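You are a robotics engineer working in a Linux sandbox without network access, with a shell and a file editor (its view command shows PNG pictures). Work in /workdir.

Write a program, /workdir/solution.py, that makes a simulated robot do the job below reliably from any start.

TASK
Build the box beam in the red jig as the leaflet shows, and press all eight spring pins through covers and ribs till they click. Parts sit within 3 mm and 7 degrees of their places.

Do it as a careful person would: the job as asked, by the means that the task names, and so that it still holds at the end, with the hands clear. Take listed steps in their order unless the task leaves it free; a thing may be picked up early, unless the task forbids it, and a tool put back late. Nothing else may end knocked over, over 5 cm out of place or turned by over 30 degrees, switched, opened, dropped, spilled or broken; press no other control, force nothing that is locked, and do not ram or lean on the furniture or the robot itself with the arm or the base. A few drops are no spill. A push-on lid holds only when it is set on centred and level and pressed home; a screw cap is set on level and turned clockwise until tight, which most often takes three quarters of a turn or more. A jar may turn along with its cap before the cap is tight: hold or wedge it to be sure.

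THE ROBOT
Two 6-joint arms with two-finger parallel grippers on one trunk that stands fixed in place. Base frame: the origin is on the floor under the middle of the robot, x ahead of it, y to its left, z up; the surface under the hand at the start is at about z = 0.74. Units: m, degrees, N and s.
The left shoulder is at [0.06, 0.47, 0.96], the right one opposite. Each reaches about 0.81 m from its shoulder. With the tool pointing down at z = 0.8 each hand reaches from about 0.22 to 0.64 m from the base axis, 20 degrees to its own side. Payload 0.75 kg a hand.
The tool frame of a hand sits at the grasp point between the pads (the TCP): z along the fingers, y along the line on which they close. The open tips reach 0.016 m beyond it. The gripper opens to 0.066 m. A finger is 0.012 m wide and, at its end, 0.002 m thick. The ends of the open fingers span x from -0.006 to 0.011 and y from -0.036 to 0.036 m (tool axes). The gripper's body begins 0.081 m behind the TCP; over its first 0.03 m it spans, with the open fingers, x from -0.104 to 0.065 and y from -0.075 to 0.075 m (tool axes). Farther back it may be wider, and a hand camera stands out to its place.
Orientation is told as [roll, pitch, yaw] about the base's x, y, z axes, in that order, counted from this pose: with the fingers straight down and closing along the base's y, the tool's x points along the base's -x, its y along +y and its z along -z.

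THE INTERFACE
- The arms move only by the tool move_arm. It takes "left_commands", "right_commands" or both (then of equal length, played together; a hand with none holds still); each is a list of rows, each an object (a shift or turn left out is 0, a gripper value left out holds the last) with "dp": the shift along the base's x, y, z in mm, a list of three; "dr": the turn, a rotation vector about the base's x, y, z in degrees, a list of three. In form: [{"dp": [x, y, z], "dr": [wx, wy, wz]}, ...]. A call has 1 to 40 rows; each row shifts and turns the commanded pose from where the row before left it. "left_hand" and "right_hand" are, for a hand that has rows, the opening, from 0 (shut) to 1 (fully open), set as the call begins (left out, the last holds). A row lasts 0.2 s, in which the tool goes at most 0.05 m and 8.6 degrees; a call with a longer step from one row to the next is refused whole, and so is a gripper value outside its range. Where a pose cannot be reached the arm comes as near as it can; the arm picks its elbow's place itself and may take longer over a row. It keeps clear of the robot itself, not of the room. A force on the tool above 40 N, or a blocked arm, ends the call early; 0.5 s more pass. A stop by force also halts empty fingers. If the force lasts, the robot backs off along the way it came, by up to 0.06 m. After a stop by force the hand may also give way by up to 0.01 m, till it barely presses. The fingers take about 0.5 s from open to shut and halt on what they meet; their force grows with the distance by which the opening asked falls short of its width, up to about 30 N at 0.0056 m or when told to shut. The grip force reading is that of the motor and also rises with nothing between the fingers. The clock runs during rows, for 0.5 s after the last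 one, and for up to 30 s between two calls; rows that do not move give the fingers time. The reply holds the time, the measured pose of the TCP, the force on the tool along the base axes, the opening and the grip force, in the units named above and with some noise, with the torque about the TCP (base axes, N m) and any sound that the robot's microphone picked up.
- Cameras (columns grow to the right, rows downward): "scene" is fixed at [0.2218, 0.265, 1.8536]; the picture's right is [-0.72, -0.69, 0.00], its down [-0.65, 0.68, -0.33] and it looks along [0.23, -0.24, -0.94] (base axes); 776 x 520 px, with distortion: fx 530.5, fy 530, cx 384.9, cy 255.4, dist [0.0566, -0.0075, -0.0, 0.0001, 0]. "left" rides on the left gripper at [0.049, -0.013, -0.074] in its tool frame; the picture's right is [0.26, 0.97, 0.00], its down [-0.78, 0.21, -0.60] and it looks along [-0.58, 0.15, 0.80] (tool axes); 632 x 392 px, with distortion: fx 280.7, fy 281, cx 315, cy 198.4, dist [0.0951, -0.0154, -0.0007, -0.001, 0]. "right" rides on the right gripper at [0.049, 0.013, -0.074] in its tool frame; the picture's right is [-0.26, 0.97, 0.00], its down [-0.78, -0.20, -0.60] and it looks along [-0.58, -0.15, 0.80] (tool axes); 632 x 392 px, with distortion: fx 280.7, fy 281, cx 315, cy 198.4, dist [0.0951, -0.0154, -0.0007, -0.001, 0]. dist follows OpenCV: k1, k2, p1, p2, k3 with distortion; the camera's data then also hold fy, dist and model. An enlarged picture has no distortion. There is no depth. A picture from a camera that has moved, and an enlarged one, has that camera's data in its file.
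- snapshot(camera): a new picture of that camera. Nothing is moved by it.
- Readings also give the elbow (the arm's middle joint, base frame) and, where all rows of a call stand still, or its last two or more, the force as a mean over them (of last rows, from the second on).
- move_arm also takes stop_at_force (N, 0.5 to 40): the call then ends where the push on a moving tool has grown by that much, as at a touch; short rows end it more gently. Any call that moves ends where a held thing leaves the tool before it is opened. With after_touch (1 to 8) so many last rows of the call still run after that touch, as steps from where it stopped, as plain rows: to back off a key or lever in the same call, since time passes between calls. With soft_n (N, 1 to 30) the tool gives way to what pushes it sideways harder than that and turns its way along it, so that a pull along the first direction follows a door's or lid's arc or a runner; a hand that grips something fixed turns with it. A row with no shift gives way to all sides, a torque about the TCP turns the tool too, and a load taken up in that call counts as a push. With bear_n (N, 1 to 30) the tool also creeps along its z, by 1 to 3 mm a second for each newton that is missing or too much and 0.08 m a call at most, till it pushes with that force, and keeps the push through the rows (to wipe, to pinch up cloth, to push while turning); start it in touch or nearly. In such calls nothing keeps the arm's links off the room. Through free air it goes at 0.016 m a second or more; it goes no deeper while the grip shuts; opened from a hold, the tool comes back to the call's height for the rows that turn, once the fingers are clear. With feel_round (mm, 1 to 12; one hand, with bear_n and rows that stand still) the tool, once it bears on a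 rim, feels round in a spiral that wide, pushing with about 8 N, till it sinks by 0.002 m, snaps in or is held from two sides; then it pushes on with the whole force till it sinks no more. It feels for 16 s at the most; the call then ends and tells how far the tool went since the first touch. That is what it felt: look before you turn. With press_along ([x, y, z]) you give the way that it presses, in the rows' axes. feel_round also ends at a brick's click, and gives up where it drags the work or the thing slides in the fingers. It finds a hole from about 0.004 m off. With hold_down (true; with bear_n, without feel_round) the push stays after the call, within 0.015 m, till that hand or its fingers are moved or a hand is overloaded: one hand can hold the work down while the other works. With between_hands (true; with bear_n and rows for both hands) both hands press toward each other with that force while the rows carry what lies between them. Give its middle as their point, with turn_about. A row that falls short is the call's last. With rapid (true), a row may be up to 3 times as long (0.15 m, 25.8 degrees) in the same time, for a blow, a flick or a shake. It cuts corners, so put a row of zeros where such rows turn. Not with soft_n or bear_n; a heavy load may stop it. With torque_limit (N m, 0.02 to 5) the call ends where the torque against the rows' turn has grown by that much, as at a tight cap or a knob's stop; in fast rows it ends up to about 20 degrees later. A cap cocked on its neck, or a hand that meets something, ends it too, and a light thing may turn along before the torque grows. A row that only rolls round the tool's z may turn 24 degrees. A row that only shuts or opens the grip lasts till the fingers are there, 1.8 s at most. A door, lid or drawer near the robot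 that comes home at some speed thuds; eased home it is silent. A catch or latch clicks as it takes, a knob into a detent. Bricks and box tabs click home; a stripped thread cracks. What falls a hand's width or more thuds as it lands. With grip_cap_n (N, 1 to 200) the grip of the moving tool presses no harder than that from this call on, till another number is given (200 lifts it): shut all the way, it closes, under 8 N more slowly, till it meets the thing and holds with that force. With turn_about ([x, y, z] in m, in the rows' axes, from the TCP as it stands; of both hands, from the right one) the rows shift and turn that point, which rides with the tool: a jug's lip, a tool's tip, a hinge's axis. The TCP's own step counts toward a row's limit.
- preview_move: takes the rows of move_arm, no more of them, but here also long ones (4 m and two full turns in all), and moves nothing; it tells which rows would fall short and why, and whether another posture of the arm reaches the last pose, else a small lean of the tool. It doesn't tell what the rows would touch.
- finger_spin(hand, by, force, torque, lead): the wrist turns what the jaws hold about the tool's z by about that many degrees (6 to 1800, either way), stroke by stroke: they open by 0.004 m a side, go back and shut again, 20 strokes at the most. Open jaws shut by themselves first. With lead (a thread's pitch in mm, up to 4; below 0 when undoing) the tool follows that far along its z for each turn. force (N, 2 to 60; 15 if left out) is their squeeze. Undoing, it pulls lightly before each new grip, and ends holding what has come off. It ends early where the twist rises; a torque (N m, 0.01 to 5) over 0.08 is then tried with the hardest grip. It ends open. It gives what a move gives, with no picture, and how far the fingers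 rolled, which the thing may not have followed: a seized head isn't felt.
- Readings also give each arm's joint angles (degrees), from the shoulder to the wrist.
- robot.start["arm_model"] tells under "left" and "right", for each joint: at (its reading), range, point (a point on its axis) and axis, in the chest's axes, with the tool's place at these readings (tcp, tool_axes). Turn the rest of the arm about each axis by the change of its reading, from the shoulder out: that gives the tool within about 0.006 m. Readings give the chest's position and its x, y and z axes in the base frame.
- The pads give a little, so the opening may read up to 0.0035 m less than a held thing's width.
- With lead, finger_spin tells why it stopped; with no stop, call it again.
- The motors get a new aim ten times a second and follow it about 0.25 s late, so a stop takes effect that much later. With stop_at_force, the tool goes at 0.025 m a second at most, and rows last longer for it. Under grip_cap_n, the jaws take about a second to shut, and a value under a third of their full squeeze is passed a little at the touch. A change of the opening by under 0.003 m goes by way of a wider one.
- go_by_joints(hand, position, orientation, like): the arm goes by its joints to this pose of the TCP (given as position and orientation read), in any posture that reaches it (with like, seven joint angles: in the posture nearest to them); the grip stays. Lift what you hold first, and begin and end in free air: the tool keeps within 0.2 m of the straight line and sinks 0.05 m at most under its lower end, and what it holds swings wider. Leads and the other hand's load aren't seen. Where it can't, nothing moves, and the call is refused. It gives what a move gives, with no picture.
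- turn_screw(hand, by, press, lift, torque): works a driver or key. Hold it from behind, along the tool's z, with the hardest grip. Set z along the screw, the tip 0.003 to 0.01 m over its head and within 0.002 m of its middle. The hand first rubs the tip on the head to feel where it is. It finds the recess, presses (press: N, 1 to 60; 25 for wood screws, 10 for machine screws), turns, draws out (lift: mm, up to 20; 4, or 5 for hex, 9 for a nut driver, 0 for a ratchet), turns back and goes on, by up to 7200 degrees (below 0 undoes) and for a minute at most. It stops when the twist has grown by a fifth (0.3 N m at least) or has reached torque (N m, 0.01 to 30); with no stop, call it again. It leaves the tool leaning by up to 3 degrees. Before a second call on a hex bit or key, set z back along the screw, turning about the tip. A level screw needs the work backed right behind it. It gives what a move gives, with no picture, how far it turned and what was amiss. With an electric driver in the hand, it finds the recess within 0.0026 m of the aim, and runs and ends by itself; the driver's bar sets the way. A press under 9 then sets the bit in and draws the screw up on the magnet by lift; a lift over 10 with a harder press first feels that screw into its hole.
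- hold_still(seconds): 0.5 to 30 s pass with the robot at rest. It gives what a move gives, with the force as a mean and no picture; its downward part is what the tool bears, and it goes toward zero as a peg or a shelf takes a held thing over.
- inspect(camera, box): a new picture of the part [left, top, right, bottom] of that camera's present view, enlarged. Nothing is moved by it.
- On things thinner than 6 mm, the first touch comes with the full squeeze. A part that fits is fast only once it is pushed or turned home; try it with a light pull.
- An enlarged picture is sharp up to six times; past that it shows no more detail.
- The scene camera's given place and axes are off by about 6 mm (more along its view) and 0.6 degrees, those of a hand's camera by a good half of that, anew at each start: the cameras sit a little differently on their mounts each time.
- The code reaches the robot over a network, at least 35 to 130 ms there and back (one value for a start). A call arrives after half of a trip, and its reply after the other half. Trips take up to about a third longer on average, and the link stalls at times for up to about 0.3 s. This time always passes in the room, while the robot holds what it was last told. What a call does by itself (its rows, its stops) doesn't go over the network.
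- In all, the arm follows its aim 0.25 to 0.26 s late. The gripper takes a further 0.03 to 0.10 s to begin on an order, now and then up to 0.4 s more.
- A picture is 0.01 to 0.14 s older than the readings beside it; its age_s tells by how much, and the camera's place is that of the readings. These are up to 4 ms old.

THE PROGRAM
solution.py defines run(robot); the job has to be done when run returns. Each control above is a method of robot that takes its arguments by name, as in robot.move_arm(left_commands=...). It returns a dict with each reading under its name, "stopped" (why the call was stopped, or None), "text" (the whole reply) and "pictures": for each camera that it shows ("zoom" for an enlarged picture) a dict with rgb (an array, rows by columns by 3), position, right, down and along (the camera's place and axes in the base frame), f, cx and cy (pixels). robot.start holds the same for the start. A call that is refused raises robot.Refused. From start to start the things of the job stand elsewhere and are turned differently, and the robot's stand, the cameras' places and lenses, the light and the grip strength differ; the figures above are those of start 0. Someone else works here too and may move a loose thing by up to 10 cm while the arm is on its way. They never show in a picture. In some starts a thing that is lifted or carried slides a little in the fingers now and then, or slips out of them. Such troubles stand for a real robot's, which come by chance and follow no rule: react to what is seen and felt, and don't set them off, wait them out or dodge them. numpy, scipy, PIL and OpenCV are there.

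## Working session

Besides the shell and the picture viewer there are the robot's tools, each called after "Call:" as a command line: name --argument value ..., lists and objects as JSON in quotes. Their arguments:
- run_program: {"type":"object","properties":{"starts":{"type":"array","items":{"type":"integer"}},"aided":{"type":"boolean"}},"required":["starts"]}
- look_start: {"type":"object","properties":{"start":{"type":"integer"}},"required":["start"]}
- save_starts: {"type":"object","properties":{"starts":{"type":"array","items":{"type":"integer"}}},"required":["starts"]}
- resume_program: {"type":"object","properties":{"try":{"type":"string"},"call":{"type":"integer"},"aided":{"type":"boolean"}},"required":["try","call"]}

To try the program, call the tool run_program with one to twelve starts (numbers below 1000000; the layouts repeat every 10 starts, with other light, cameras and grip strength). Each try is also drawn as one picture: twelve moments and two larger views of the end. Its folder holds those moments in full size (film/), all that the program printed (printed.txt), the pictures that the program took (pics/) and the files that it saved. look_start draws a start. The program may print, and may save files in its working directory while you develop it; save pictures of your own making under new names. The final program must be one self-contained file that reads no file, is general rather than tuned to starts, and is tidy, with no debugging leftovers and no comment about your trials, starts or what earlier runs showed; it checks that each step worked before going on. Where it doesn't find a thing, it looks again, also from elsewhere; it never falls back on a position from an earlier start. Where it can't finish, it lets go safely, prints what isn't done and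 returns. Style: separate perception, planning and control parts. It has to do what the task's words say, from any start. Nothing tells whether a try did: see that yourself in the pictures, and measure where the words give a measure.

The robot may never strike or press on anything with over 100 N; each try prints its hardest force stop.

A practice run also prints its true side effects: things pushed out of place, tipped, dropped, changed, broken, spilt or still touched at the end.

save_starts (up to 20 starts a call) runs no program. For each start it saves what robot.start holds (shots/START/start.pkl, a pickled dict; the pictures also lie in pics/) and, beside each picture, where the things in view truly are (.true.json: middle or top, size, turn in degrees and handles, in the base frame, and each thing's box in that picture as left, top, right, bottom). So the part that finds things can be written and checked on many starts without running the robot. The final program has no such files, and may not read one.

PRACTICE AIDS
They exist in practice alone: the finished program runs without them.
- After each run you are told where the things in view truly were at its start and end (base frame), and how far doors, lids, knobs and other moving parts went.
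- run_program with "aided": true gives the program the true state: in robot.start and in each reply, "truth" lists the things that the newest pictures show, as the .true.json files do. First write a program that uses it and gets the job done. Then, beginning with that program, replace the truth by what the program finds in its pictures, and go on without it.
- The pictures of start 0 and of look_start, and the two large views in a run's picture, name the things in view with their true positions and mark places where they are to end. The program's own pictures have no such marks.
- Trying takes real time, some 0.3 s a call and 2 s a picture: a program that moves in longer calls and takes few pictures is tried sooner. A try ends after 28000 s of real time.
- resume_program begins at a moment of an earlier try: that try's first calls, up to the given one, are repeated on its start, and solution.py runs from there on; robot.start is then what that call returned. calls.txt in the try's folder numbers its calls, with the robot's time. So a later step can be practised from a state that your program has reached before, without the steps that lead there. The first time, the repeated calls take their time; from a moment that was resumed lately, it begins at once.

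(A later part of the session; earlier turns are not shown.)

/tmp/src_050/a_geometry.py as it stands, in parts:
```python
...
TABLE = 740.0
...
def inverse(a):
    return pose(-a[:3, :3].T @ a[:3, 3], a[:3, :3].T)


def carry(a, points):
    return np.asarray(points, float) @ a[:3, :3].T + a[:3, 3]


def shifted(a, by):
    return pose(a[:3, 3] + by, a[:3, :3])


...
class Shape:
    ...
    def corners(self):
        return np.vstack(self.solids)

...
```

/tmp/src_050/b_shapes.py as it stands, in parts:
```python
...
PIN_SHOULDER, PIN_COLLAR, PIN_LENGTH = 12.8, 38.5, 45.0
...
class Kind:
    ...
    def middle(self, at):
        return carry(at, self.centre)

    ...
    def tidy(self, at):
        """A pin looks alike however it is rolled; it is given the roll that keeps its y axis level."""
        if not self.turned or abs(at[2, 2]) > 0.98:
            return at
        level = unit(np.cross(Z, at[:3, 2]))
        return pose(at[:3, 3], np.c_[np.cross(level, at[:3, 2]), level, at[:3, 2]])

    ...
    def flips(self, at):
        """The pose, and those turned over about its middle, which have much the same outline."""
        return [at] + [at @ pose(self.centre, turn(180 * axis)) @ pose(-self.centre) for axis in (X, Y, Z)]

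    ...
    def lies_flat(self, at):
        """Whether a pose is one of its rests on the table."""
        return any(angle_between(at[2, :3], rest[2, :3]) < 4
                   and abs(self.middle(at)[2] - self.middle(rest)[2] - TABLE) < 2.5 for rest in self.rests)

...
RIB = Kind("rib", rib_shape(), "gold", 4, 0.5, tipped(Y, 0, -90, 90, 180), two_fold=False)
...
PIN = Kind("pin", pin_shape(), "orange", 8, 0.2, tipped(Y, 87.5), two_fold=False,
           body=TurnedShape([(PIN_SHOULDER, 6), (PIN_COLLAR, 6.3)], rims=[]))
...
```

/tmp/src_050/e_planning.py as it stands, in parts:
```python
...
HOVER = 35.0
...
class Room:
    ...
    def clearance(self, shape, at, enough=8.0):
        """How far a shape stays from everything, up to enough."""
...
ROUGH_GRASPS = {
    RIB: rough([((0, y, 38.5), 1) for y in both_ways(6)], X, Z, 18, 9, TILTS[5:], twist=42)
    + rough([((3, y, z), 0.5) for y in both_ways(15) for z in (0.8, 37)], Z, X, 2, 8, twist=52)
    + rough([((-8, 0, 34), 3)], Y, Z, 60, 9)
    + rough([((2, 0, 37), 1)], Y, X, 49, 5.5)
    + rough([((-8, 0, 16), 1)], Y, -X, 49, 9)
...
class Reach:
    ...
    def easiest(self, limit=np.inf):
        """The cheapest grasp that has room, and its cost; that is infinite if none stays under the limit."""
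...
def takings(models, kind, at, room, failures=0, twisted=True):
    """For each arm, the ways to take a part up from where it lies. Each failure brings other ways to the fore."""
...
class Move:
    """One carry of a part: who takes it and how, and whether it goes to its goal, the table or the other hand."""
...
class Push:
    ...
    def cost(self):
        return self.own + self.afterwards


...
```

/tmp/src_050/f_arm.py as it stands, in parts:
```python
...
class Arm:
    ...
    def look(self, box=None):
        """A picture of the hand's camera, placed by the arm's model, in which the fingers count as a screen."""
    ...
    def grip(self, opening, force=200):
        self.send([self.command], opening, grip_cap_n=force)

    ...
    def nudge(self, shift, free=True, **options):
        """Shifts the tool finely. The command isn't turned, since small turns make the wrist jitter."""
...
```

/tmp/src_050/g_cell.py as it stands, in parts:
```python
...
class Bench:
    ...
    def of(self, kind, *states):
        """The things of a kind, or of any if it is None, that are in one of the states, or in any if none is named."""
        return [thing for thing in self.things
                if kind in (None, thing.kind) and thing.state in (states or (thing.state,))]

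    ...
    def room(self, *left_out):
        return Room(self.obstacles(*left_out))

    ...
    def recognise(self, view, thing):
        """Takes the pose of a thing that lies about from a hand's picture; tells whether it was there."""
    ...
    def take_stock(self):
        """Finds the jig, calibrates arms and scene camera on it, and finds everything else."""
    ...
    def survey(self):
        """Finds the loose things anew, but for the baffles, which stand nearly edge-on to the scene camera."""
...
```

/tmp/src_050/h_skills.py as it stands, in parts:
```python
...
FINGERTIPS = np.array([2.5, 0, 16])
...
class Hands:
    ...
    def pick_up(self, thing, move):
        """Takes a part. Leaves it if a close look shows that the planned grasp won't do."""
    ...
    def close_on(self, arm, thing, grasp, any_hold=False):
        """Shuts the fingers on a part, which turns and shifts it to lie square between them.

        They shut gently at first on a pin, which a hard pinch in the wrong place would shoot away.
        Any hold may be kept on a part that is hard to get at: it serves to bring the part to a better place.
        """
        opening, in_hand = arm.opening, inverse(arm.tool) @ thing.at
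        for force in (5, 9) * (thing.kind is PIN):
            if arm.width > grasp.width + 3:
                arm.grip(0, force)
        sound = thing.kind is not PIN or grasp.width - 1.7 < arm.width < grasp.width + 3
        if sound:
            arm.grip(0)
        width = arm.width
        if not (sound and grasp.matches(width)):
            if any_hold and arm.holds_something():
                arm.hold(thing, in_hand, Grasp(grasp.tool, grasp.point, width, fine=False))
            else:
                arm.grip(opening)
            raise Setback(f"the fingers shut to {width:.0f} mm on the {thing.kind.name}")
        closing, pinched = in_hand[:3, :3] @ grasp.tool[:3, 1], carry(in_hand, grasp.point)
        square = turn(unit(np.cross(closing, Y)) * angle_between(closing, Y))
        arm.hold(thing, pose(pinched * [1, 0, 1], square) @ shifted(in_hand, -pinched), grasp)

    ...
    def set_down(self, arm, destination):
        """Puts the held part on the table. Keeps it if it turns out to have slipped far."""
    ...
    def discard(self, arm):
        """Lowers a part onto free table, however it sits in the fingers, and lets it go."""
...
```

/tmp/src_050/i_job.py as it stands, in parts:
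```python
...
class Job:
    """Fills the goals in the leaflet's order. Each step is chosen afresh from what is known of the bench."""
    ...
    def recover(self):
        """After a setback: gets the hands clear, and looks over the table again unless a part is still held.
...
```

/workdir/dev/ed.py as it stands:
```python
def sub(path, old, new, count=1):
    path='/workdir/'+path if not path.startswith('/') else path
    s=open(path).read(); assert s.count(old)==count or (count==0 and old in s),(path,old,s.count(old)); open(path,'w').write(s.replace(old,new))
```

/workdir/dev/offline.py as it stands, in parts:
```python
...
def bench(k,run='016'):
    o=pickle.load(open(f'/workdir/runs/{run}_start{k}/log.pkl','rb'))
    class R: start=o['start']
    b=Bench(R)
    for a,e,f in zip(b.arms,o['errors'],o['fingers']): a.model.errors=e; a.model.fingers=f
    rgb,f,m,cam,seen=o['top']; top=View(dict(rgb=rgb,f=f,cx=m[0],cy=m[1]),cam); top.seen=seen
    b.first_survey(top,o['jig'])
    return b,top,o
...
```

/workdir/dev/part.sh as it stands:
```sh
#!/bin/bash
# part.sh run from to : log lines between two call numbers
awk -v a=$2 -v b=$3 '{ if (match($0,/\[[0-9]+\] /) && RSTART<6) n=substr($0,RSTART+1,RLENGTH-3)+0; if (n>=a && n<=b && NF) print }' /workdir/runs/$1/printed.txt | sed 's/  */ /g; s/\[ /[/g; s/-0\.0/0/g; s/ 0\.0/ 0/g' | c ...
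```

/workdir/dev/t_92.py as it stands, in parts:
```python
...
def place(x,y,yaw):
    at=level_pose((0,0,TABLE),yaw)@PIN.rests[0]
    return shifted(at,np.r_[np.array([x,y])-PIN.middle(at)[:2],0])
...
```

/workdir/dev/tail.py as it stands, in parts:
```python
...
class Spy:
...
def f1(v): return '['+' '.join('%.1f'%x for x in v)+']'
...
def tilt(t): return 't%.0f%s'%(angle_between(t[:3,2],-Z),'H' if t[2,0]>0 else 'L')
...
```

View /tmp/m.png

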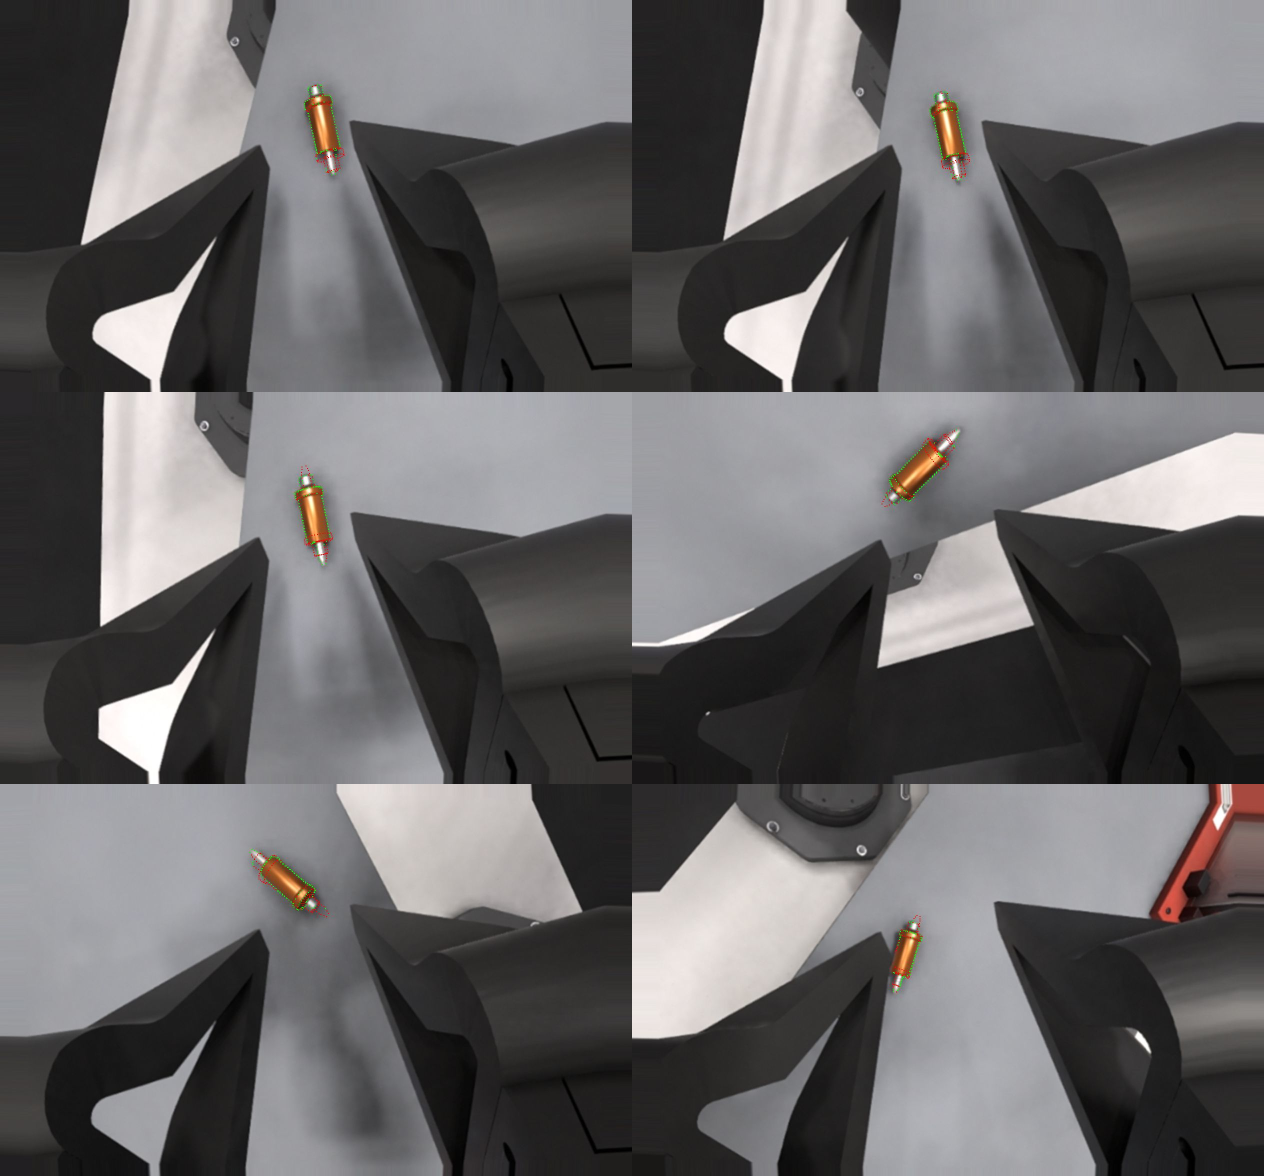

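```bash
cd /workdir && sed -n 128,207p src/b_shapes.py; cat src/c2_survey.py | sed -n 1,200p
```

```text
class Kind:
    """A sort of thing. Its rests are the ways it can lie on the table, its twins the turns that leave it alike.

    Its body is the part of it that has its colour. Its clarity is the least share of its edges that a picture shows.
    """

    def __init__(self, name, shape, colour, count=1, weight=0.0, rests=(np.eye(4),), two_fold=True, body=None):
        self.name, self.shape, self.colour, self.count, self.weight = name, shape, colour, count, weight
        self.body, self.turned = body or shape, isinstance(shape, TurnedShape)
        self.twins = [np.eye(4)] + [level_pose((0, 0, 0), 180)] * two_fold
        self.rests = []
        for rest in rests:
            corners = carry(rest, shape.corners())
            self.rests.append(shifted(rest, -np.r_[(corners.min(0) + corners.max(0))[:2] / 2, corners[:, 2].min()]))
        self.centre = (shape.corners().min(0) + shape.corners().max(0)) / 2
        self.radius = np.linalg.norm(shape.corners() - self.centre, axis=1).max()
        self.clarity = 0.33 if self.turned else 0.4

    def middle(self, at):
        return carry(at, self.centre)

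    def apart(self, one, other):
        return np.linalg.norm(self.middle(one) - self.middle(other))

    def tidy(self, at):
        """A pin looks alike however it is rolled; it is given the roll that keeps its y axis level."""
        if not self.turned or abs(at[2, 2]) > 0.98:
            return at
        level = unit(np.cross(Z, at[:3, 2]))
        return pose(at[:3, 3], np.c_[np.cross(level, at[:3, 2]), level, at[:3, 2]])

    def agree(self, one, other):
        """Whether two poses are the same but for the play that a part has in its place."""
        corners = self.shape.corners() * ([0, 0, 1] if self.turned else 1)
        return bool((np.abs(carry(one, corners) - carry(other, corners)) < [3.5, 3.5, 2.0]).all())

    def flips(self, at):
        """The pose, and those turned over about its middle, which have much the same outline."""
        return [at] + [at @ pose(self.centre, turn(180 * axis)) @ pose(-self.centre) for axis in (X, Y, Z)]

    def twist(self, one, other):
        """The least angle by which one pose has to turn to look like the other."""
        if self.turned:
            return angle_between(one[:3, 2], other[:3, 2])
        return min(np.linalg.norm(gap(one @ twin, other)[3:]) for twin in self.twins)

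    def alike(self, one, other):
        """Whether two poses are the same but for what two looks from different sides may differ by."""
        return self.apart(one, other) < 10 and self.twist(one, other) < (24 if self.turned else 14)

    def lies_flat(self, at):
        """Whether a pose is one of its rests on the table."""
        return any(angle_between(at[2, :3], rest[2, :3]) < 4
                   and abs(self.middle(at)[2] - self.middle(rest)[2] - TABLE) < 2.5 for rest in self.rests)

    def resemble(self, one, other):
        """Whether two poses on the table could be taken for each other from afar."""
        return self.apart(one, other) < 9 and abs(np.sin(np.radians(gap(one, other)[5]))) < 0.2

    def overlap(self, one, other):
        """Whether two poses are too near each other to belong to two things."""
        return self.apart(one, other) < 0.8 * np.ptp(self.shape.corners(), axis=0).min() + 1


def tipped(axis, *angles):
    return [pose(rotation=turn(angle * axis)) for angle in angles]


JIG = Kind("jig", jig_shape(), "red", two_fold=False)
LEAFLET = Kind("leaflet", leaflet_shape(), "white", two_fold=False)
RACK = Kind("rack", stand_shape(65.2, 20.2, 21.3, (56, 12)), "plain")
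PIN_STAND = Kind("pin stand", stand_shape(78, 40.2, 16, (75, 37), [(18, 20), (54, 20)]), "white")
CHANNEL = Kind("channel", channel_shape(), "plain", 1, 5.8)
RIB = Kind("rib", rib_shape(), "gold", 4, 0.5, tipped(Y, 0, -90, 90, 180), two_fold=False)
BAFFLE = Kind("baffle", baffle_shape(), "dark", 3, 0.5, tipped(Y, 90))
FULL_RACK = Kind("full rack", joined([(RACK.shape, np.eye(4))] + [(BAFFLE.shape, at) for at in RACK_SLOTS]), "plain")
COVER = Kind("cover", cover_shape(), "blue", 2, 1.5, tipped(X, 0, 180, 138.6))
PIN = Kind("pin", pin_shape(), "orange", 8, 0.2, tipped(Y, 87.5), two_fold=False,
           body=TurnedShape([(PIN_SHOULDER, 6), (PIN_COLLAR, 6.3)], rims=[]))
PLATES = (CHANNEL, RIB, BAFFLE, COVER)


def top_view(views, low, high, grain):
    """Pictures from one viewpoint, joined into one that looks straight down on a patch of the table."""
    eye = views[0].camera[:3, 3]
    size = np.ceil((np.asarray(high) - low) / grain).astype(int)
    picture = {"f": (eye[2] - TABLE) / grain, "cx": (eye[0] - low[0]) / grain, "cy": (high[1] - eye[1]) / grain,
               "rgb": np.zeros((size[1], size[0], 3), np.uint8)}
    top = View(picture, pose(eye, np.diag([1.0, -1.0, -1.0])))
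    top.seen = np.zeros(size[::-1], bool)
    for view in views:
        inside = np.pad(np.ones(view.size[::-1] - 6, np.uint8), 3)
        part, inside = (cv2.warpPerspective(image, top.warp_to(view), size, flags=way | cv2.WARP_INVERSE_MAP)
                        for image, way in ((view.rgb, cv2.INTER_CUBIC), (inside, cv2.INTER_NEAREST)))
        top.rgb[inside > 0] = part[inside > 0]
        top.seen |= inside > 0
    return top


def from_above(view, place, reach):
    """A hand's picture as a top view of the table round a place, without the fingers."""
    top = top_view([view], place[:2] - reach, place[:2] + reach, 0.8)
    top.screens = view.screens
    top.seen &= cv2.dilate(silhouette(top, *view.screens[0]), np.ones((15, 15))) == 0
    return top


def tones(view):
    """A picture's hue, saturation and brightness, once the table's colour is taken as a grey of brightness 1."""
    rgb = cv2.GaussianBlur(view.rgb, (0, 0), 1.0).astype(np.float32)
    samples = rgb[::8, ::8][view.seen[::8, ::8]]
    dull = samples[(np.ptp(samples, axis=1) < 0.3 * samples.max(1)) & (samples.max(1) > 60)]
    table = np.median(dull if len(dull) > 50 else samples, axis=0)
    balanced = rgb * np.sqrt(table.mean() / table).astype(np.float32)
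    hue, saturation, value = cv2.split(cv2.cvtColor(balanced, cv2.COLOR_RGB2HSV))
    return hue, saturation, value / table.mean()


def colour_masks(view):
    """Where the picture has each of the colours that the things show from above."""
    hue, saturation, value = tones(view)
    masks = {
        "red": ((hue < 12) | (hue > 345)) & (saturation > 0.45) & (value > 0.5),
        "orange": (hue > 13) & (hue < 36) & (saturation > 0.5) & (value > 0.3),
        "gold": (hue > 38) & (hue < 70) & (saturation > np.where(value > 1.4, 0.08, 0.22)) & (value > 0.3),
        "blue": (hue > 200) & (hue < 235) & (saturation > 0.33) & (value > 0.4),
        "white": (saturation < 0.2) & (value > 1.3),
    }
    small = cv2.resize((value * 80).clip(0, 255).astype(np.uint8), None, fx=0.06, fy=0.06)
    ground = cv2.resize(cv2.medianBlur(small, 21), view.size) / np.float32(80)
    marked = (np.abs(value - ground) > 0.2) & (saturation < 0.3)
    masks["plain"] = cv2.morphologyEx(marked.astype(np.uint8), cv2.MORPH_CLOSE, np.ones((9, 9))) > 0
    masks["dark"] = (value < 0.82 * ground) & (saturation < 0.4)
    return {name: mask & view.seen for name, mask in masks.items()}


def shade_mask(view, kind):
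    """Where the picture has a small part's colour, in the light or in the shade."""
    hue, saturation, value = tones(view)
    if kind is BAFFLE:
        return (value < 0.6) & (saturation < 0.4)
    low, high = {RIB: (26, 70), COVER: (200, 235), PIN: (13, 36)}[kind]
    least = {RIB: np.where(value > 1.4, 0.12, 0.25), COVER: 0.33, PIN: 0.5}[kind]
    return (hue > low) & (hue < high) & (saturation > least) & (value > 0.12)


def silhouette(view, shape, at, size=None, origin=0, shrink=1):
    image = np.zeros(view.size[::-1] if size is None else size[::-1], np.uint8)
    for solid in shape.solids:
        corners = (view.project(carry(at, solid)) - origin) / shrink
        cv2.fillConvexPoly(image, cv2.convexHull(np.rint(8 * corners).clip(-1e6, 1e6).astype(np.int32)), 1, shift=3)
    return image


def outline_matches(view, mask, kind, pixel, reach, rests):
    """Resting poses near a pixel whose silhouettes cover the mask best, as (overlap, pose), the best first."""
    place = view.on_level(pixel, TABLE + 8) - 8 * Z
    scale = view.f / np.linalg.norm(place - view.camera[:3, 3])
    radius = max(np.linalg.norm(carry(rest, kind.shape.corners()), axis=1).max() for rest in rests) * scale * 1.3
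    shrink = max(1.0, radius / 50)
    half, spare = int(radius / shrink) + 4, int(reach * scale / shrink) + 1
    origin = view.project(place) - half * shrink
    warp = np.c_[shrink * np.eye(2), origin - spare * shrink]
    patch = cv2.warpAffine(mask.astype(np.uint8), warp, (2 * (half + spare),) * 2,
                           flags=cv2.INTER_NEAREST | cv2.WARP_INVERSE_MAP).astype(np.float32)
    matches = []
    for rest in rests:
        upright = len(kind.twins) > 1 and abs(rest[2, 2]) > 0.99
        for yaw in range(0, 180 if upright else 360, 6 if radius > 100 * scale else 12):
            at = level_pose(place, yaw) @ rest
            inside = silhouette(view, kind.shape, at, (2 * half, 2 * half), origin, shrink).astype(np.float32)
            rim = cv2.dilate(inside, np.ones((7, 7))) - inside
            _, overlap, _, best = cv2.minMaxLoc(cv2.matchTemplate(patch, inside - 0.7 * rim, cv2.TM_CCORR))
            moved = view.on_level(view.project(place) + (np.array(best) - spare) * shrink, TABLE)
            matches.append((overlap / max(inside.sum(), 1), shifted(at, moved - place)))
    return sorted(matches, key=lambda match: -match[0])


def ground_under(points, things):
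    """The height of the table, or of what stands on it, at these points. Each thing is a (shape, pose)."""
    ground = np.full(len(points), TABLE)
    for shape, at in things:
        outline = carry(at, shape.corners())[:, :2]
        over = ((points[:, :2] > outline.min(0)) & (points[:, :2] < outline.max(0))).all(1)
        if over.any():
            ground[over] = np.maximum(ground[over], shape.heights(at, points[over, :2]))
    return ground


def buried(kind, at, things):
    """How deep a thing in this pose would stick in the table or in the things on it; its very rim doesn't count."""
    ridges = kind.shape.ridges()
    inner = np.maximum(np.ptp(ridges, axis=0) / 2 - 2.5, 0)
    points = carry(at, ridges.clip(kind.centre - inner, kind.centre + inner))
    ground = ground_under(points, [(shape, there) for shape, there in things if shape is not RACK.shape])
    return (ground - carry(at, ridges)[:, 2]).max()


def rise_clear(kind, at, sight, things):
    """How far a thing has to come up along the line of sight to lie on the table and its things, not in them."""
    rise = 0
    while rise < 90 and (depth := buried(kind, shifted(at, rise * sight), things)) > 1.5:
        rise += min(depth, 5)
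    return rise


def lay_pin(eye, at, things):
    """A pin seen in this pose from the eye, as it would lie on the table and on the jig or the beam under it."""
    along = np.array([0, 4, 9, PIN_SHOULDER, 18, 24, 30, 35.4, PIN_COLLAR, PIN_LENGTH]) - 25
    radii = np.array([0.7, 2.1, 2.1, 6, 6, 6, 6, 7, 7, 3.5])
    middle, heading = carry(at, 25 * Z), unit(at[:3, 2] * [1, 1, 0])
    slopes = np.radians(np.arange(-30, 31, 1.5))[:, None]
    for _ in range(2):
        ground = ground_under(middle + along[:, None] * heading, things)
        ground = np.where(ground > ground.min() + 13, ground.min(), ground)
        heights = (ground + radii * np.cos(slopes) - along * np.sin(slopes)).max(1)
        middle = middle + (eye - middle) * (heights.min() - middle[2]) / (eye[2] - middle[2])
    axis = heading * np.cos(slopes[heights.argmin()]) + Z * np.sin(slopes[heights.argmin()])
    level = np.cross(Z, heading)
    return pose(middle - 25 * axis, np.c_[np.cross(level, axis), level, axis])


def resting_doubt(kind, at, shift, yaw):
    """Doubt about a thing on the table. A pin may lean on something, so its height and slope are less sure."""
    if kind is not PIN:
        return doubt((shift, shift, 1.0), (0.5, 0.5, yaw))
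    leaning = abs(PIN.middle(at)[2] - TABLE - 6.3) > 1.2
    return doubt((shift, shift, 1 + 2 * leaning), (2 + 6 * leaning, 2 + 6 * leaning, yaw), lever=-22 * at[:3, 2])


def resting_guesses(view, mask, kind, pixel, reach, rests, most):
    """Some distinct ones of the resting poses whose silhouettes match, as (overlap, pose)."""
    guesses = []
    for overlap, guess in outline_matches(view, mask, kind, pixel, reach, rests):
        if overlap < 0.2 or len(guesses) >= most:
            break
        if all(np.linalg.norm(gap(guess, other)[3:]) > 25 for _, other in guesses):
            guesses.append((overlap, guess))
            if kind is PIN:
                guesses.append((overlap, guess @ pose((0, 0, 51), turn(180 * X))))
    return guesses


def likeliest_blob(view, mask, kind, rests):
    """The mask's patch most like the thing in size: its pixels, middle and radius (mm); None if all are small."""
    middle = view.on_level(view.size / 2, TABLE)
    area = silhouette(view, kind.shape, pose(middle) @ rests[0]).sum()
    _, labels, stats, centres = cv2.connectedComponentsWithStats(mask.astype(np.uint8))
    sizes = stats[1:, cv2.CC_STAT_AREA] / area
    if not (sizes > 0.15).any():
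        return None
    blob = 1 + np.argmin(np.where(sizes > 0.15, np.abs(np.log(sizes)), np.inf))
    radius = stats[blob, 2:4].max() * np.linalg.norm(middle - view.camera[:3, 3]) / view.f / 2
    return labels == blob, centres[blob], min(radius, 150)


def colour_guesses(view, mask, kind):
    blob = likeliest_blob(view, mask, kind, kind.rests)
    return [guess for _, guess in resting_guesses(view, mask, kind, *blob[1:], kind.rests, 8)] if blob else []


def best_resting_fit(view, mask, kind, pixel, reach, rests, screens):
    """The best fit of a thing that rests near a pixel, trying the poses whose silhouettes match; None if none does."""
    fits = []
    for overlap, guess in resting_guesses(view, mask, kind, pixel, reach, rests, 2 + 2 * (len(rests) > 1)):
        guess = lay_pin(view.camera[:3, 3], guess, screens) if kind is PIN else guess
        part = view.round_about(kind.shape, guess, 25)
        fits.append(fit_shape([part], kind.shape, guess, resting_doubt(kind, guess, 4, 7), screens, 3))
        fits[-1].merit += 0.25 * overlap
    return max(fits, key=lambda fit: fit.merit, default=None)


def resting_fit(view, kind, guess, screens):
    """The fit of a thing that rests about as in this pose. A pin or a rib may have been seen the wrong way round."""
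    guesses = kind.flips(guess) if kind is RIB else [guess]
    if kind is PIN:
        guesses.append(lay_pin(view.camera[:3, 3], guess @ pose((0, 0, 51), turn(180 * X)), screens))
    fits = [fit_shape([view], kind.shape, guess, resting_doubt(kind, guess, 4, 7), screens) for guess in guesses]
    return max(fits, key=lambda fit: fit.merit + 0.04 * (kind is RIB and fit is fits[0]))
```

```bash
cd /workdir && cat dev/ed.py && python3 - <<'EOF'
import sys; sys.path.insert(0,'dev')
from ed import sub
sub('src/c2_survey.py','''    guesses = kind.flips(guess) if kind is RIB else [guess]
''','''    guess = shifted(guess, max(TABLE - carry(guess, kind.shape.corners())[:, 2].min(), 0) * Z)
    guesses = kind.flips(guess) if kind is RIB else [guess]
''')
sub('src/h_skills.py','''        They shut gently at first on a pin, which a hard pinch in the wrong place would shoot away.
        Any hold may be kept on a part that is hard to get at: it serves to bring the part to a better place.
        """
        opening, in_hand = arm.opening, inverse(arm.tool) @ thing.at
        for force in (5, 9) * (thing.kind is PIN):
            if arm.width > grasp.width + 3:
                arm.grip(0, force)
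''','''        They shut gently at first on a pin, which a hard pinch in the wrong place would shoot away; if they stall,
        they may be dragging on the table and are raised a little.
        Any hold may be kept on a part that is hard to get at: it serves to bring the part to a better place.
        """
        opening = arm.opening
        for force in (5, 8, 10, 12) * (thing.kind is PIN):
            if arm.width > grasp.width + 3:
                if force > 8:
                    arm.nudge(0.7 * Z, free=False)
                arm.grip(0, force)
        in_hand = inverse(arm.tool) @ thing.at
''')
EOF
cat > dev/t6.py <<'EOF'
KEEP[0]=True
for g in ROUGH_GRASPS[PIN]:
    if g.width==PIN_LENGTH: g.twist=24
def forced(job,th,want):
    best=None
    for s in takings(job.models,PIN,th.at,job.bench.room(th)):
        s.cost[(np.abs(s.twists)!=want[:2]).any(1)]=np.inf
        s.cost[:,[(g.width==45)!=(want[2]==45) for g in s.grasps]]=np.inf
        s.cost[s.tools[...,2,2]<-np.cos(np.radians(want[3]))]=np.inf
        s.cost[:,[g.width==14 or g.point[2]==16 for g in s.grasps]]=np.inf
        i,c=s.easiest(25)
        if np.isfinite(c) and (best is None or c<best.cost): best=Move(c,s,i,None)
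    return best
def run(robot):
    SPY[0]=spy=Spy(robot); start=int(os.getcwd().split('start')[-1])
    try:
        job=Job(spy); b=job.bench; b.take_stock(); QUIET[0]=False
        wants=[(48,0,12,44),(12,0,45,44),(36,0,12,44),(58,0,12,44),(24,0,45,44)]
        k=(start//10)%2
        pins=sorted(b.of(PIN),key=lambda t:-t.at[0,3])
        for th in (pins*4):
            if spy.n>330: break
            if th.state!='loose' or not PIN.lies_flat(th.at) or b.room(th).clearance(PIN.shape,th.at,25)<25 or th.at[0,3]<310: continue
            for j in range(5):
                want=wants[(k+j)%5]; m=forced(job,th,want)
                if m: break
            else: continue
            k+=1; was=PIN.middle(th.at); arm=b.arms[m.side=='right']; n0=spy.n
            try:
                for _ in range(2):
                    job.hands.pick_up(th,m)
                    if arm.load: break
                    m=forced(job,th,want)
                    if not m: break
                if not arm.load: continue
                print('TRIAL',want,n0,f1(was),tilt(arm.tool),'cost %.1f'%m.cost,'OK w %.1f'%arm.width,'pinched',f1(carry(inverse(th.in_hand),FINGERTIPS-6*Z)),'axis',f1(100*th.in_hand[:3,2]))
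                d=PIN.tidy(shifted(th.at,-HOVER*Z)); d=shifted(d,(TABLE-carry(d,PIN.shape.corners())[:,2].min())*Z)
                if PIN.middle(d)[0]>740: d=shifted(d,[-50,30,0])
                d=d@inverse(PIN.tidy(th.at))@th.at
                for _ in range(2):
                    if arm.load: job.hands.set_down(arm,d)
                th.at=PIN.tidy(th.at)
                b.recognise(arm.look(),th)
            except Setback as e:
                job.at_hand=None; job.recover()
                if arm.load: job.hands.discard(arm); b.survey()
                print('TRIAL',want,n0,f1(was),'FAIL',e,'moved %.0f'%np.linalg.norm(PIN.middle(th.at)-was))
    except Exception: traceback.print_exc(file=sys.stdout)
    finally: print('\n'*3000)
EOF
python3 dev/build.py dev/tail.py dev/t6.py
```

```text
def sub(path, old, new, count=1):
    path='/workdir/'+path if not path.startswith('/') else path
    s=open(path).read(); assert s.count(old)==count or (count==0 and old in s),(path,old,s.count(old)); open(path,'w').write(s.replace(old,new))
3203 lines
```

Call:
run_program --starts '[207,217,227,237]' --aided true

```text
start 207: the program ran to its end; ended at 312 s after 141 calls; force stops 0; side effects: beam pin is still touched; picture: runs/051_start207/film.png
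truly, at the start (base frame, m): notched channel middle [0.375, -0.029, 0.763], turned -98.0 degrees; flanged rib middle [0.527, 0.137, 0.759], turned 7.0 degrees; flanged rib middle [0.565, 0.305, 0.759], turned -76.0 degrees; flanged rib middle [0.511, 0.253, 0.759], turned -78.0 degrees; flanged rib middle [0.431, 0.302, 0.759], turned -103.0 degrees; baffle plate middle [0.595, 0.23, 0.779], turned -90.0 degrees; baffle plate middle [0.595, 0.19, 0.779], turned -90.0 degrees; baffle plate middle [0.595, 0.15, 0.779], turned -90.0 degrees; hat cover middle [0.382, -0.383, 0.748], turned -84.0 degrees; hat cover middle [0.457, -0.34, 0.748], turned -86.0 degrees; spring pin middle [0.366, -0.258, 0.746], turned 22.0 degrees; spring pin middle [0.479, -0.065, 0.749], turned -92.0 degrees; spring pin middle [0.319, -0.203, 0.746], turned 7.0 degrees; spring pin middle [0.529, -0.278, 0.746], turned -114.0 degrees; spring pin middle [0.627, -0.214, 0.748], turned -85.0 degrees; spring pin middle [0.78, -0.43, 0.746], turned 29.0 degrees
truly, at the end (base frame, m): notched channel middle [0.375, -0.029, 0.763], turned -98.0 degrees; flanged rib middle [0.527, 0.137, 0.759], turned 7.0 degrees; flanged rib middle [0.565, 0.305, 0.759], turned -76.0 degrees; flanged rib middle [0.511, 0.253, 0.759], turned -78.0 degrees; flanged rib middle [0.431, 0.302, 0.759], turned -103.0 degrees; baffle plate middle [0.595, 0.23, 0.779], turned -90.0 degrees; baffle plate middle [0.595, 0.19, 0.779], turned -90.0 degrees; baffle plate middle [0.595, 0.15, 0.779], turned -90.0 degrees; hat cover middle [0.382, -0.383, 0.748], turned -84.0 degrees; hat cover middle [0.457, -0.34, 0.748], turned -86.0 degrees; spring pin middle [0.402, -0.214, 0.746], turned 28.0 degrees; spring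 pin middle [0.479, -0.065, 0.749], turned -92.0 degrees; spring pin middle [0.319, -0.203, 0.746], turned 7.0 degrees; spring pin middle [0.529, -0.278, 0.746], turned -114.0 degrees; spring pin middle [0.627, -0.214, 0.748], turned -85.0 degrees; spring pin middle [0.736, -0.402, 0.746], turned 76.0 degrees

start 217: the program ran to its end; ended at 1018 s after 341 calls; force stops 0; side effects: beam pin on the floor; beam pin on the floor; picture: runs/051_start217/film.png
truly, at the start (base frame, m): notched channel middle [0.375, -0.029, 0.763], turned -98.0 degrees; flanged rib middle [0.527, 0.137, 0.759], turned 7.0 degrees; flanged rib middle [0.565, 0.305, 0.759], turned -76.0 degrees; flanged rib middle [0.511, 0.253, 0.759], turned -78.0 degrees; flanged rib middle [0.431, 0.302, 0.759], turned -103.0 degrees; baffle plate middle [0.595, 0.23, 0.779], turned -90.0 degrees; baffle plate middle [0.595, 0.19, 0.779], turned -90.0 degrees; baffle plate middle [0.595, 0.15, 0.779], turned -90.0 degrees; hat cover middle [0.382, -0.383, 0.748], turned -84.0 degrees; hat cover middle [0.457, -0.34, 0.748], turned -86.0 degrees; spring pin middle [0.366, -0.258, 0.746], turned 22.0 degrees; spring pin middle [0.479, -0.065, 0.749], turned -92.0 degrees; spring pin middle [0.319, -0.203, 0.746], turned 7.0 degrees; spring pin middle [0.529, -0.278, 0.746], turned -114.0 degrees; spring pin middle [0.627, -0.214, 0.748], turned -85.0 degrees; spring pin middle [0.78, -0.43, 0.746], turned 29.0 degrees
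truly, at the end (base frame, m): notched channel middle [0.375, -0.029, 0.763], turned -98.0 degrees; flanged rib middle [0.527, 0.137, 0.759], turned 7.0 degrees; flanged rib middle [0.565, 0.305, 0.759], turned -76.0 degrees; flanged rib middle [0.511, 0.253, 0.759], turned -78.0 degrees; flanged rib middle [0.431, 0.302, 0.759], turned -103.0 degrees; baffle plate middle [0.595, 0.23, 0.779], turned -90.0 degrees; baffle plate middle [0.595, 0.19, 0.779], turned -90.0 degrees; baffle plate middle [0.595, 0.15, 0.779], turned -90.0 degrees; hat cover middle [0.382, -0.383, 0.748], turned -84.0 degrees; hat cover middle [0.457, -0.34, 0.748], turned -86.0 degrees; spring pin middle [0.435, -0.218, 0.746], turned -177.0 degrees; spring pin middle [0.479, -0.065, 0.749], turned -92.0 degrees; spring pin middle [0.319, -0.203, 0.746], turned 7.0 degrees; spring pin middle [0.529, -0.278, 0.746], turned -114.0 degrees; spring pin middle [0.627, -0.214, 0.748], turned -85.0 degrees; spring pin middle [0.8, -0.422, 0.746], turned -86.0 degrees

start 227: the program ran to its end; ended at 212 s after 86 calls; force stops 0; side effects: beam pin is still touched; picture: runs/051_start227/film.png
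truly, at the start (base frame, m): notched channel middle [0.375, -0.029, 0.763], turned -98.0 degrees; flanged rib middle [0.527, 0.137, 0.759], turned 7.0 degrees; flanged rib middle [0.565, 0.305, 0.759], turned -76.0 degrees; flanged rib middle [0.511, 0.253, 0.759], turned -78.0 degrees; flanged rib middle [0.431, 0.302, 0.759], turned -103.0 degrees; baffle plate middle [0.595, 0.23, 0.779], turned -90.0 degrees; baffle plate middle [0.595, 0.19, 0.779], turned -90.0 degrees; baffle plate middle [0.595, 0.15, 0.779], turned -90.0 degrees; hat cover middle [0.382, -0.383, 0.748], turned -84.0 degrees; hat cover middle [0.457, -0.34, 0.748], turned -86.0 degrees; spring pin middle [0.366, -0.258, 0.746], turned 22.0 degrees; spring pin middle [0.479, -0.065, 0.749], turned -92.0 degrees; spring pin middle [0.319, -0.203, 0.746], turned 7.0 degrees; spring pin middle [0.529, -0.278, 0.746], turned -114.0 degrees; spring pin middle [0.627, -0.214, 0.748], turned -85.0 degrees; spring pin middle [0.78, -0.43, 0.746], turned 29.0 degrees
truly, at the end (base frame, m): notched channel middle [0.375, -0.029, 0.763], turned -98.0 degrees; flanged rib middle [0.527, 0.137, 0.759], turned 7.0 degrees; flanged rib middle [0.565, 0.305, 0.759], turned -76.0 degrees; flanged rib middle [0.511, 0.253, 0.759], turned -78.0 degrees; flanged rib middle [0.431, 0.302, 0.759], turned -103.0 degrees; baffle plate middle [0.595, 0.23, 0.779], turned -90.0 degrees; baffle plate middle [0.595, 0.19, 0.779], turned -90.0 degrees; baffle plate middle [0.595, 0.15, 0.779], turned -90.0 degrees; hat cover middle [0.382, -0.383, 0.748], turned -84.0 degrees; hat cover middle [0.457, -0.34, 0.748], turned -86.0 degrees; spring pin middle [0.366, -0.258, 0.746], turned 22.0 degrees; spring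 pin middle [0.479, -0.065, 0.749], turned -92.0 degrees; spring pin middle [0.319, -0.203, 0.746], turned 7.0 degrees; spring pin middle [0.529, -0.278, 0.746], turned -114.0 degrees; spring pin middle [0.627, -0.214, 0.748], turned -85.0 degrees; spring pin middle [0.735, -0.401, 0.746], turned 75.0 degrees

start 237: the program ran to its end; ended at 821 s after 289 calls; force stops 0; side effects: beam pin on the floor; beam pin on the floor; picture: runs/051_start237/film.png
truly, at the start (base frame, m): notched channel middle [0.375, -0.029, 0.763], turned -98.0 degrees; flanged rib middle [0.527, 0.137, 0.759], turned 7.0 degrees; flanged rib middle [0.565, 0.305, 0.759], turned -76.0 degrees; flanged rib middle [0.511, 0.253, 0.759], turned -78.0 degrees; flanged rib middle [0.431, 0.302, 0.759], turned -103.0 degrees; baffle plate middle [0.595, 0.23, 0.779], turned -90.0 degrees; baffle plate middle [0.595, 0.19, 0.779], turned -90.0 degrees; baffle plate middle [0.595, 0.15, 0.779], turned -90.0 degrees; hat cover middle [0.382, -0.383, 0.748], turned -84.0 degrees; hat cover middle [0.457, -0.34, 0.748], turned -86.0 degrees; spring pin middle [0.366, -0.258, 0.746], turned 22.0 degrees; spring pin middle [0.479, -0.065, 0.749], turned -92.0 degrees; spring pin middle [0.319, -0.203, 0.746], turned 7.0 degrees; spring pin middle [0.529, -0.278, 0.746], turned -114.0 degrees; spring pin middle [0.627, -0.214, 0.748], turned -85.0 degrees; spring pin middle [0.78, -0.43, 0.746], turned 29.0 degrees
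truly, at the end (base frame, m): notched channel middle [0.375, -0.029, 0.763], turned -98.0 degrees; flanged rib middle [0.527, 0.137, 0.759], turned 7.0 degrees; flanged rib middle [0.565, 0.305, 0.759], turned -76.0 degrees; flanged rib middle [0.511, 0.253, 0.759], turned -78.0 degrees; flanged rib middle [0.431, 0.302, 0.759], turned -103.0 degrees; baffle plate middle [0.595, 0.23, 0.779], turned -90.0 degrees; baffle plate middle [0.595, 0.19, 0.779], turned -90.0 degrees; baffle plate middle [0.595, 0.15, 0.779], turned -90.0 degrees; hat cover middle [0.382, -0.383, 0.748], turned -84.0 degrees; hat cover middle [0.457, -0.34, 0.748], turned -86.0 degrees; spring pin middle [0.479, -0.065, 0.749], turned -92.0 degrees; spring pin middle [0.319, -0.203, 0.746], turned 7.0 degrees; spring pin middle [0.529, -0.278, 0.746], turned -114.0 degrees; spring pin middle [0.627, -0.214, 0.748], turned -85.0 degrees; spring pin middle [0.463, -0.143, 0.746], turned -178.0 degrees; spring pin middle [0.705, -0.31, 0.746], turned 67.0 degrees
```

```bash
cd /workdir && for s in 207 217 227 237; do echo "## $s"; grep -E "^TRIAL|Error|^  File|thud" runs/051_start$s/printed.txt | sed 's/  */ /g' | cut -c1-200; done; dev/part.sh 051_start217 40 75 | grep -v 'glide\|seen_pl' | head -60
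```

```text
## 207
TRIAL (48, 0, 12, 44) 43 [785.1 -427.4 746.5] t50L cost 9.3 OK w 10.8 pinched [-5.5 -0.5 12.1] axis [-68.5 -2.2 72.8]
TRIAL (58, 0, 12, 44) 61 [712.4 -305.0 746.5] t45L cost 8.7 OK w 11.0 pinched [-5.1 0.4 13.9] axis [-75.2 0.7 65.9]
TRIAL (36, 0, 12, 44) 78 [456.5 -154.8 746.5] t45L cost 4.7 OK w 10.7 pinched [-5.2 0.4 23.8] axis [-73.5 0.4 67.9]
TRIAL (58, 0, 12, 44) 96 [371.9 -258.2 746.5] FAIL the fingers shut to 27 mm on the pin moved 57
 File "solution.py", line 3185, in run
 File "solution.py", line 3115, in g
 File "solution.py", line 2549, in pick_up
 File "solution.py", line 2590, in close_on
 File "solution.py", line 3199, in run
 File "solution.py", line 2993, in recover
 File "solution.py", line 2654, in back_off
 File "solution.py", line 3108, in g
 File "solution.py", line 2055, in glide
 File "solution.py", line 2122, in sweep
 File "solution.py", line 3128, in send
 File "solution.py", line 2030, in send
## 217
TRIAL (12, 0, 45, 44) 45 [787.2 -427.8 746.4] FAIL the right arm's move ended early: stopped in row 1 (right hand): the held thing left the tool; the commanded pose is now the measured one moved 21
 [91] move_arm: heard: thud
TRIAL (58, 0, 12, 44) 65 [713.5 -304.8 746.5] FAIL the right arm's move ended early: stopped in row 1 (right hand): the held thing left the tool; the commanded pose is now the measured one moved 2
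 [156] move_arm: heard: thud
TRIAL (48, 0, 12, 44) 134 [456.5 -154.3 746.5] FAIL the right arm's move ended early: stopped in row 1 (right hand): the held thing left the tool; the commanded pose is now the measured one moved 1
TRIAL (24, 0, 45, 44) 214 [371.8 -257.8 746.5] FAIL the fingers shut to 23 mm on the pin moved 82
TRIAL (48, 0, 12, 44) 306 [445.1 -220.7 746.5] t45L cost 6.5 OK w 10.6 pinched [-3.4 0.4 16.6] axis [-76.6 0.7 64.2]
TRIAL (36, 0, 12, 44) 324 [443.4 -219.4 746.0] t46L cost 4.7 OK w 10.1 pinched [-3.5 0.3 24.4] axis [-74.1 1.2 67.1]
## 227
TRIAL (48, 0, 12, 44) 42 [787.3 -429.2 746.4] t51L cost 9.5 OK w 10.8 pinched [-3.6 -0.8 18.2] axis [-66.6 -1.7 74.6]
 File "solution.py", line 3185, in run
 File "solution.py", line 3115, in g
 File "solution.py", line 2549, in pick_up
 File "solution.py", line 2590, in close_on
 File "solution.py", line 3200, in run
 File "solution.py", line 3115, in g
 File "solution.py", line 2642, in discard
 File "solution.py", line 3108, in g
 File "solution.py", line 2074, in step_to
 File "solution.py", line 2153, in nudge
 File "solution.py", line 3128, in send
 File "solution.py", line 2030, in send
## 237
TRIAL (12, 0, 45, 44) 42 [786.9 -427.8 746.5] t52L cost 5.6 OK w 43.7 pinched [-3.9 -2.6 22.6] axis [-4.0 -99.9 -1.3]
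TRIAL (58, 0, 12, 44) 60 [713.5 -305.2 746.5] t45L cost 8.7 OK w 10.9 pinched [-3.7 0.8 18.5] axis [-75.0 0.5 66.1]
TRIAL (48, 0, 12, 44) 79 [456.4 -154.9 746.5] t45L cost 6.8 OK w 10.8 pinched [-3.6 0.6 16.7] axis [-74.7 0.1 66.5]
TRIAL (24, 0, 45, 44) 97 [371.4 -259.7 746.5] FAIL the fingers shut to 32 mm on the pin moved 67
 [150] move_arm: heard: thud, thud, thud
TRIAL (48, 0, 12, 44) 128 [737.1 -400.7 746.5] FAIL the right arm's move ended early: stopped in row 1 (right hand): the held thing left the tool; the commanded pose is now the measured one moved 1
TRIAL (36, 0, 12, 44) 197 [461.8 -150.0 746.5] t45L cost 4.7 OK w 10.3 pinched [-0.9 -0.6 17.8] axis [-71.3 -0.4 70.1]
 [232] move_arm: heard: thud, thud
TRIAL (58, 0, 12, 44) 214 [430.2 -226.9 746.5] FAIL the right arm's move ended early: stopped in row 1 (right hand): the held thing left the tool; the commanded pose is now the measured one moved 1
 [48] resting_fit 0.58/0.46 n107 d [-1.9 -1.0 -0.9 0.1 0.1 0.2] TRUE[5.4 1.3 -0.4]
 [48] resting_fit 0.37/0.14 n113 d [-4.9 1.7 -0.6 -0.9 -0.9 6.7] TRUE[3.3 -2.6 -0.6]
 [50] step h6 [-0.2 0.9 5.8] rot 0.5
 [51] step h0 [0.4 1.1 1.6] rot 0.6
 [52] move_arm: stopped in row 1 (right hand): the held thing left the tool; the commanded pose is now the measured one
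!! [52] the right arm's move ended early: stopped in row 1 (right hand): the held thing left the tool; the commanded pose is now the measured one
SURVEY baf[598 150 779] baf[598 190 779] baf[597 230 779] cha[379 -30 762] rib[433 301 759] rib[530 137 759] rib[566 305 759] rib[513 253 759] cov[463 -340 748] cov[389 -
TRIAL (12, 0, 45, 44) 45 [787.2 -427.8 746.4] FAIL the right arm's move ended early: stopped in row 1 (right hand): the held thing left the tool; the commanded pose is no
PICK pin [714. -305. 746.] by right t45L o50 w12 sk[58 0] cost 8.8 final False
 [68] resting_fit 0.53/0.46 n107 d [-2.4 -0.1 -0.7 -0.3 0 1.3]
 [68] resting_fit 0.35/0.16 n107 d [-3.8 1.2 -0.7 -0.5 -0.2 3.4]
 [70] step h4 [0.7 -0.4 4.9] rot 0.7
 [71] step h0 [2.2 1.0 3.2] rot 0.6
 [72] step h0 [1.5 0.6 0.8] rot 0.8
 [73] grip 0 -> 27.6 force 3.8
 [74] grip 0 -> 27.0 force 8.1
```

```bash
cd /workdir && (dev/part.sh 051_start217 73 92; dev/part.sh 051_start217 136 157;dev/part.sh 051_start217 216 240; echo; dev/part.sh 051_start237 130 151; dev/part.sh 051_start237 216 233) | grep -v 'glide\|seen_pl\|resting_fit\|^the\|SURVEY\|^TRIAL' | cut -c1-130; for s in 207 227; do grep -E "grip 0|^PICK|^!!" runs/051_start$s/printed.txt | sed 's/  */ /g' | cut -c1-110; done
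```

```text
 [73] grip 0 -> 27.6 force 3.8
 [74] grip 0 -> 27.0 force 8.1
 [76] grip 0 -> 27.0 force 8.3
 [77] move_arm: stopped in row 1 (right hand): the held thing left the tool; the commanded pose is now the measured one
!! [77] the right arm's move ended early: stopped in row 1 (right hand): the held thing left the tool; the commanded pose is now t
SEARCH ['pin']
 [91] move_arm: heard: thud
 [139] step h4 [0.5 0 5.1] rot 0.1
 [140] step h0 [0.6 0 -0.2] rot 0.2
 [141] grip 0 -> 27.0 force 3.1
 [142] move_arm: stopped in row 1 (right hand): the held thing left the tool; the commanded pose is now the measured one
!! [142] the right arm's move ended early: stopped in row 1 (right hand): the held thing left the tool; the commanded pose is now 
SEARCH ['pin', 'pin']
 [156] move_arm: heard: thud
 [218] step h5 [0 -0.2 5.8] rot 0.1
 [219] step h0 [-0.4 -0.1 1.1] rot 0.5
 [220] grip 0 -> 23.2 force 0.9
!! [220] the fingers shut to 23 mm on the pin
 [222] hold #2 0.11/0.02 0.12/0.02 0.48/0.39 d [-3.4 0.3 6.7 0 0.7 0] TRUE[12.0 -4.5 5.9]
DISCARD pin
 [225] step h66 [0.3 -0.7 66.4] rot 0.2
 [226] step h59 [0.0 -0.8 58.6] rot 0.2
 [227] step h52 [-0.7 -0.1 51.5] rot 0.3
 [228] step h45 [-0.2 0.2 45.1] rot 0.4
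 [229] step h38 [0.4 0 37.8] rot 0.5
 [230] step h31 [0.3 0.1 31.6] rot 0.5
 [231] step h24 [-0.1 0 24.1] rot 0.5
 [232] step h17 [-0.6 -0.4 17.1] rot 0.5
 [233] step h10 [-1.3 -0.4 9.4] rot 1.0
 [234] step h3 [-0.5 0.2 2.7] rot 1.0
 [235] grip 43.2 -> 43.4 force 0.1
SEARCH ['pin', 'pin']

 [133] step h4 [0.5 -2.2 4.9] rot 0.7
 [134] step h0 [0 -0.2 0] rot 0.7
 [135] grip 0 -> 26.7 force 5.1
 [136] grip 0 -> 26.7 force 5.6
 [138] move_arm: stopped in row 1 (right hand): the held thing left the tool; the commanded pose is now the measured one
!! [138] the right arm's move ended early: stopped in row 1 (right hand): the held thing left the tool; the commanded pose is now 
SEARCH ['pin']
 [150] move_arm: heard: thud, thud, thud
 [218] step h4 [-1.2 0.6 4.8] rot 0.3
 [219] step h0 [0.8 0 0] rot 0.4
 [220] move_arm: stopped in row 1 (right hand): the held thing left the tool; the commanded pose is now the measured one
!! [220] the right arm's move ended early: stopped in row 1 (right hand): the held thing left the tool; the commanded pose is now 
SEARCH ['pin', 'pin']
 [232] move_arm: heard: thud, thud
PICK pin [ 785. -427. 746.] by right t50L o38 w12 sk[48 0] cost 9.3 final False
 [50] grip 0 -> 12.0 force 4.4
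 [51] grip 0 -> 10.8 force 27.6
PICK pin [ 712. -305. 747.] by right t45L o50 w12 sk[58 0] cost 8.7 final False
 [67] grip 0 -> 11.5 force 3.5
 [68] grip 0 -> 11.0 force 28.2
PICK pin [ 456. -155. 746.] by right t45L o38 w12 sk[36 0] cost 4.7 final False
 [85] grip 0 -> 11.8 force 3.8
 [86] grip 0 -> 10.7 force 28.4
PICK pin [ 372. -258. 747.] by right t45L o50 w12 sk[58 0] cost 9.6 final False
 [103] grip 0 -> 27.7 force 3.1
 [104] grip 0 -> 27.4 force 7.4
 [106] grip 0 -> 27.4 force 8.5
 [108] grip 0 -> 27.1 force 11.0
!! [108] the fingers shut to 27 mm on the pin
PICK pin [ 742. -399. 746.] by right t52L o63.0 w45.0 sk[-24 0] cost 3.7 final False
 [140] grip 0 -> 36.0 force 4.2
!! [140] the fingers shut to 36 mm on the pin
!! [141] the right arm's move ended early: stopped in row 5 (right hand): the held thing left the tool; the co
PICK pin [ 787. -429. 746.] by right t55L o38 w12 sk[48 0] cost 9.8 final False
PICK pin [ 785. -429. 746.] by right t51L o38 w12 sk[48 0] cost 9.5 final False
 [51] grip 0 -> 11.8 force 3.1
 [52] grip 0 -> 10.8 force 30.2
PICK pin [ 713. -305. 746.] by right t45L o50 w12 sk[58 0] cost 8.7 final False
 [68] grip 0 -> 27.1 force 6.9
 [69] grip 0 -> 27.1 force 5.9
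 [71] grip 0 -> 27.0 force 9.2
 [73] grip 0 -> 26.5 force 12.4
!! [73] the fingers shut to 26 mm on the pin
!! [86] the right arm's move ended early: stopped in row 2 (right hand): the held thing left the tool; the com
```

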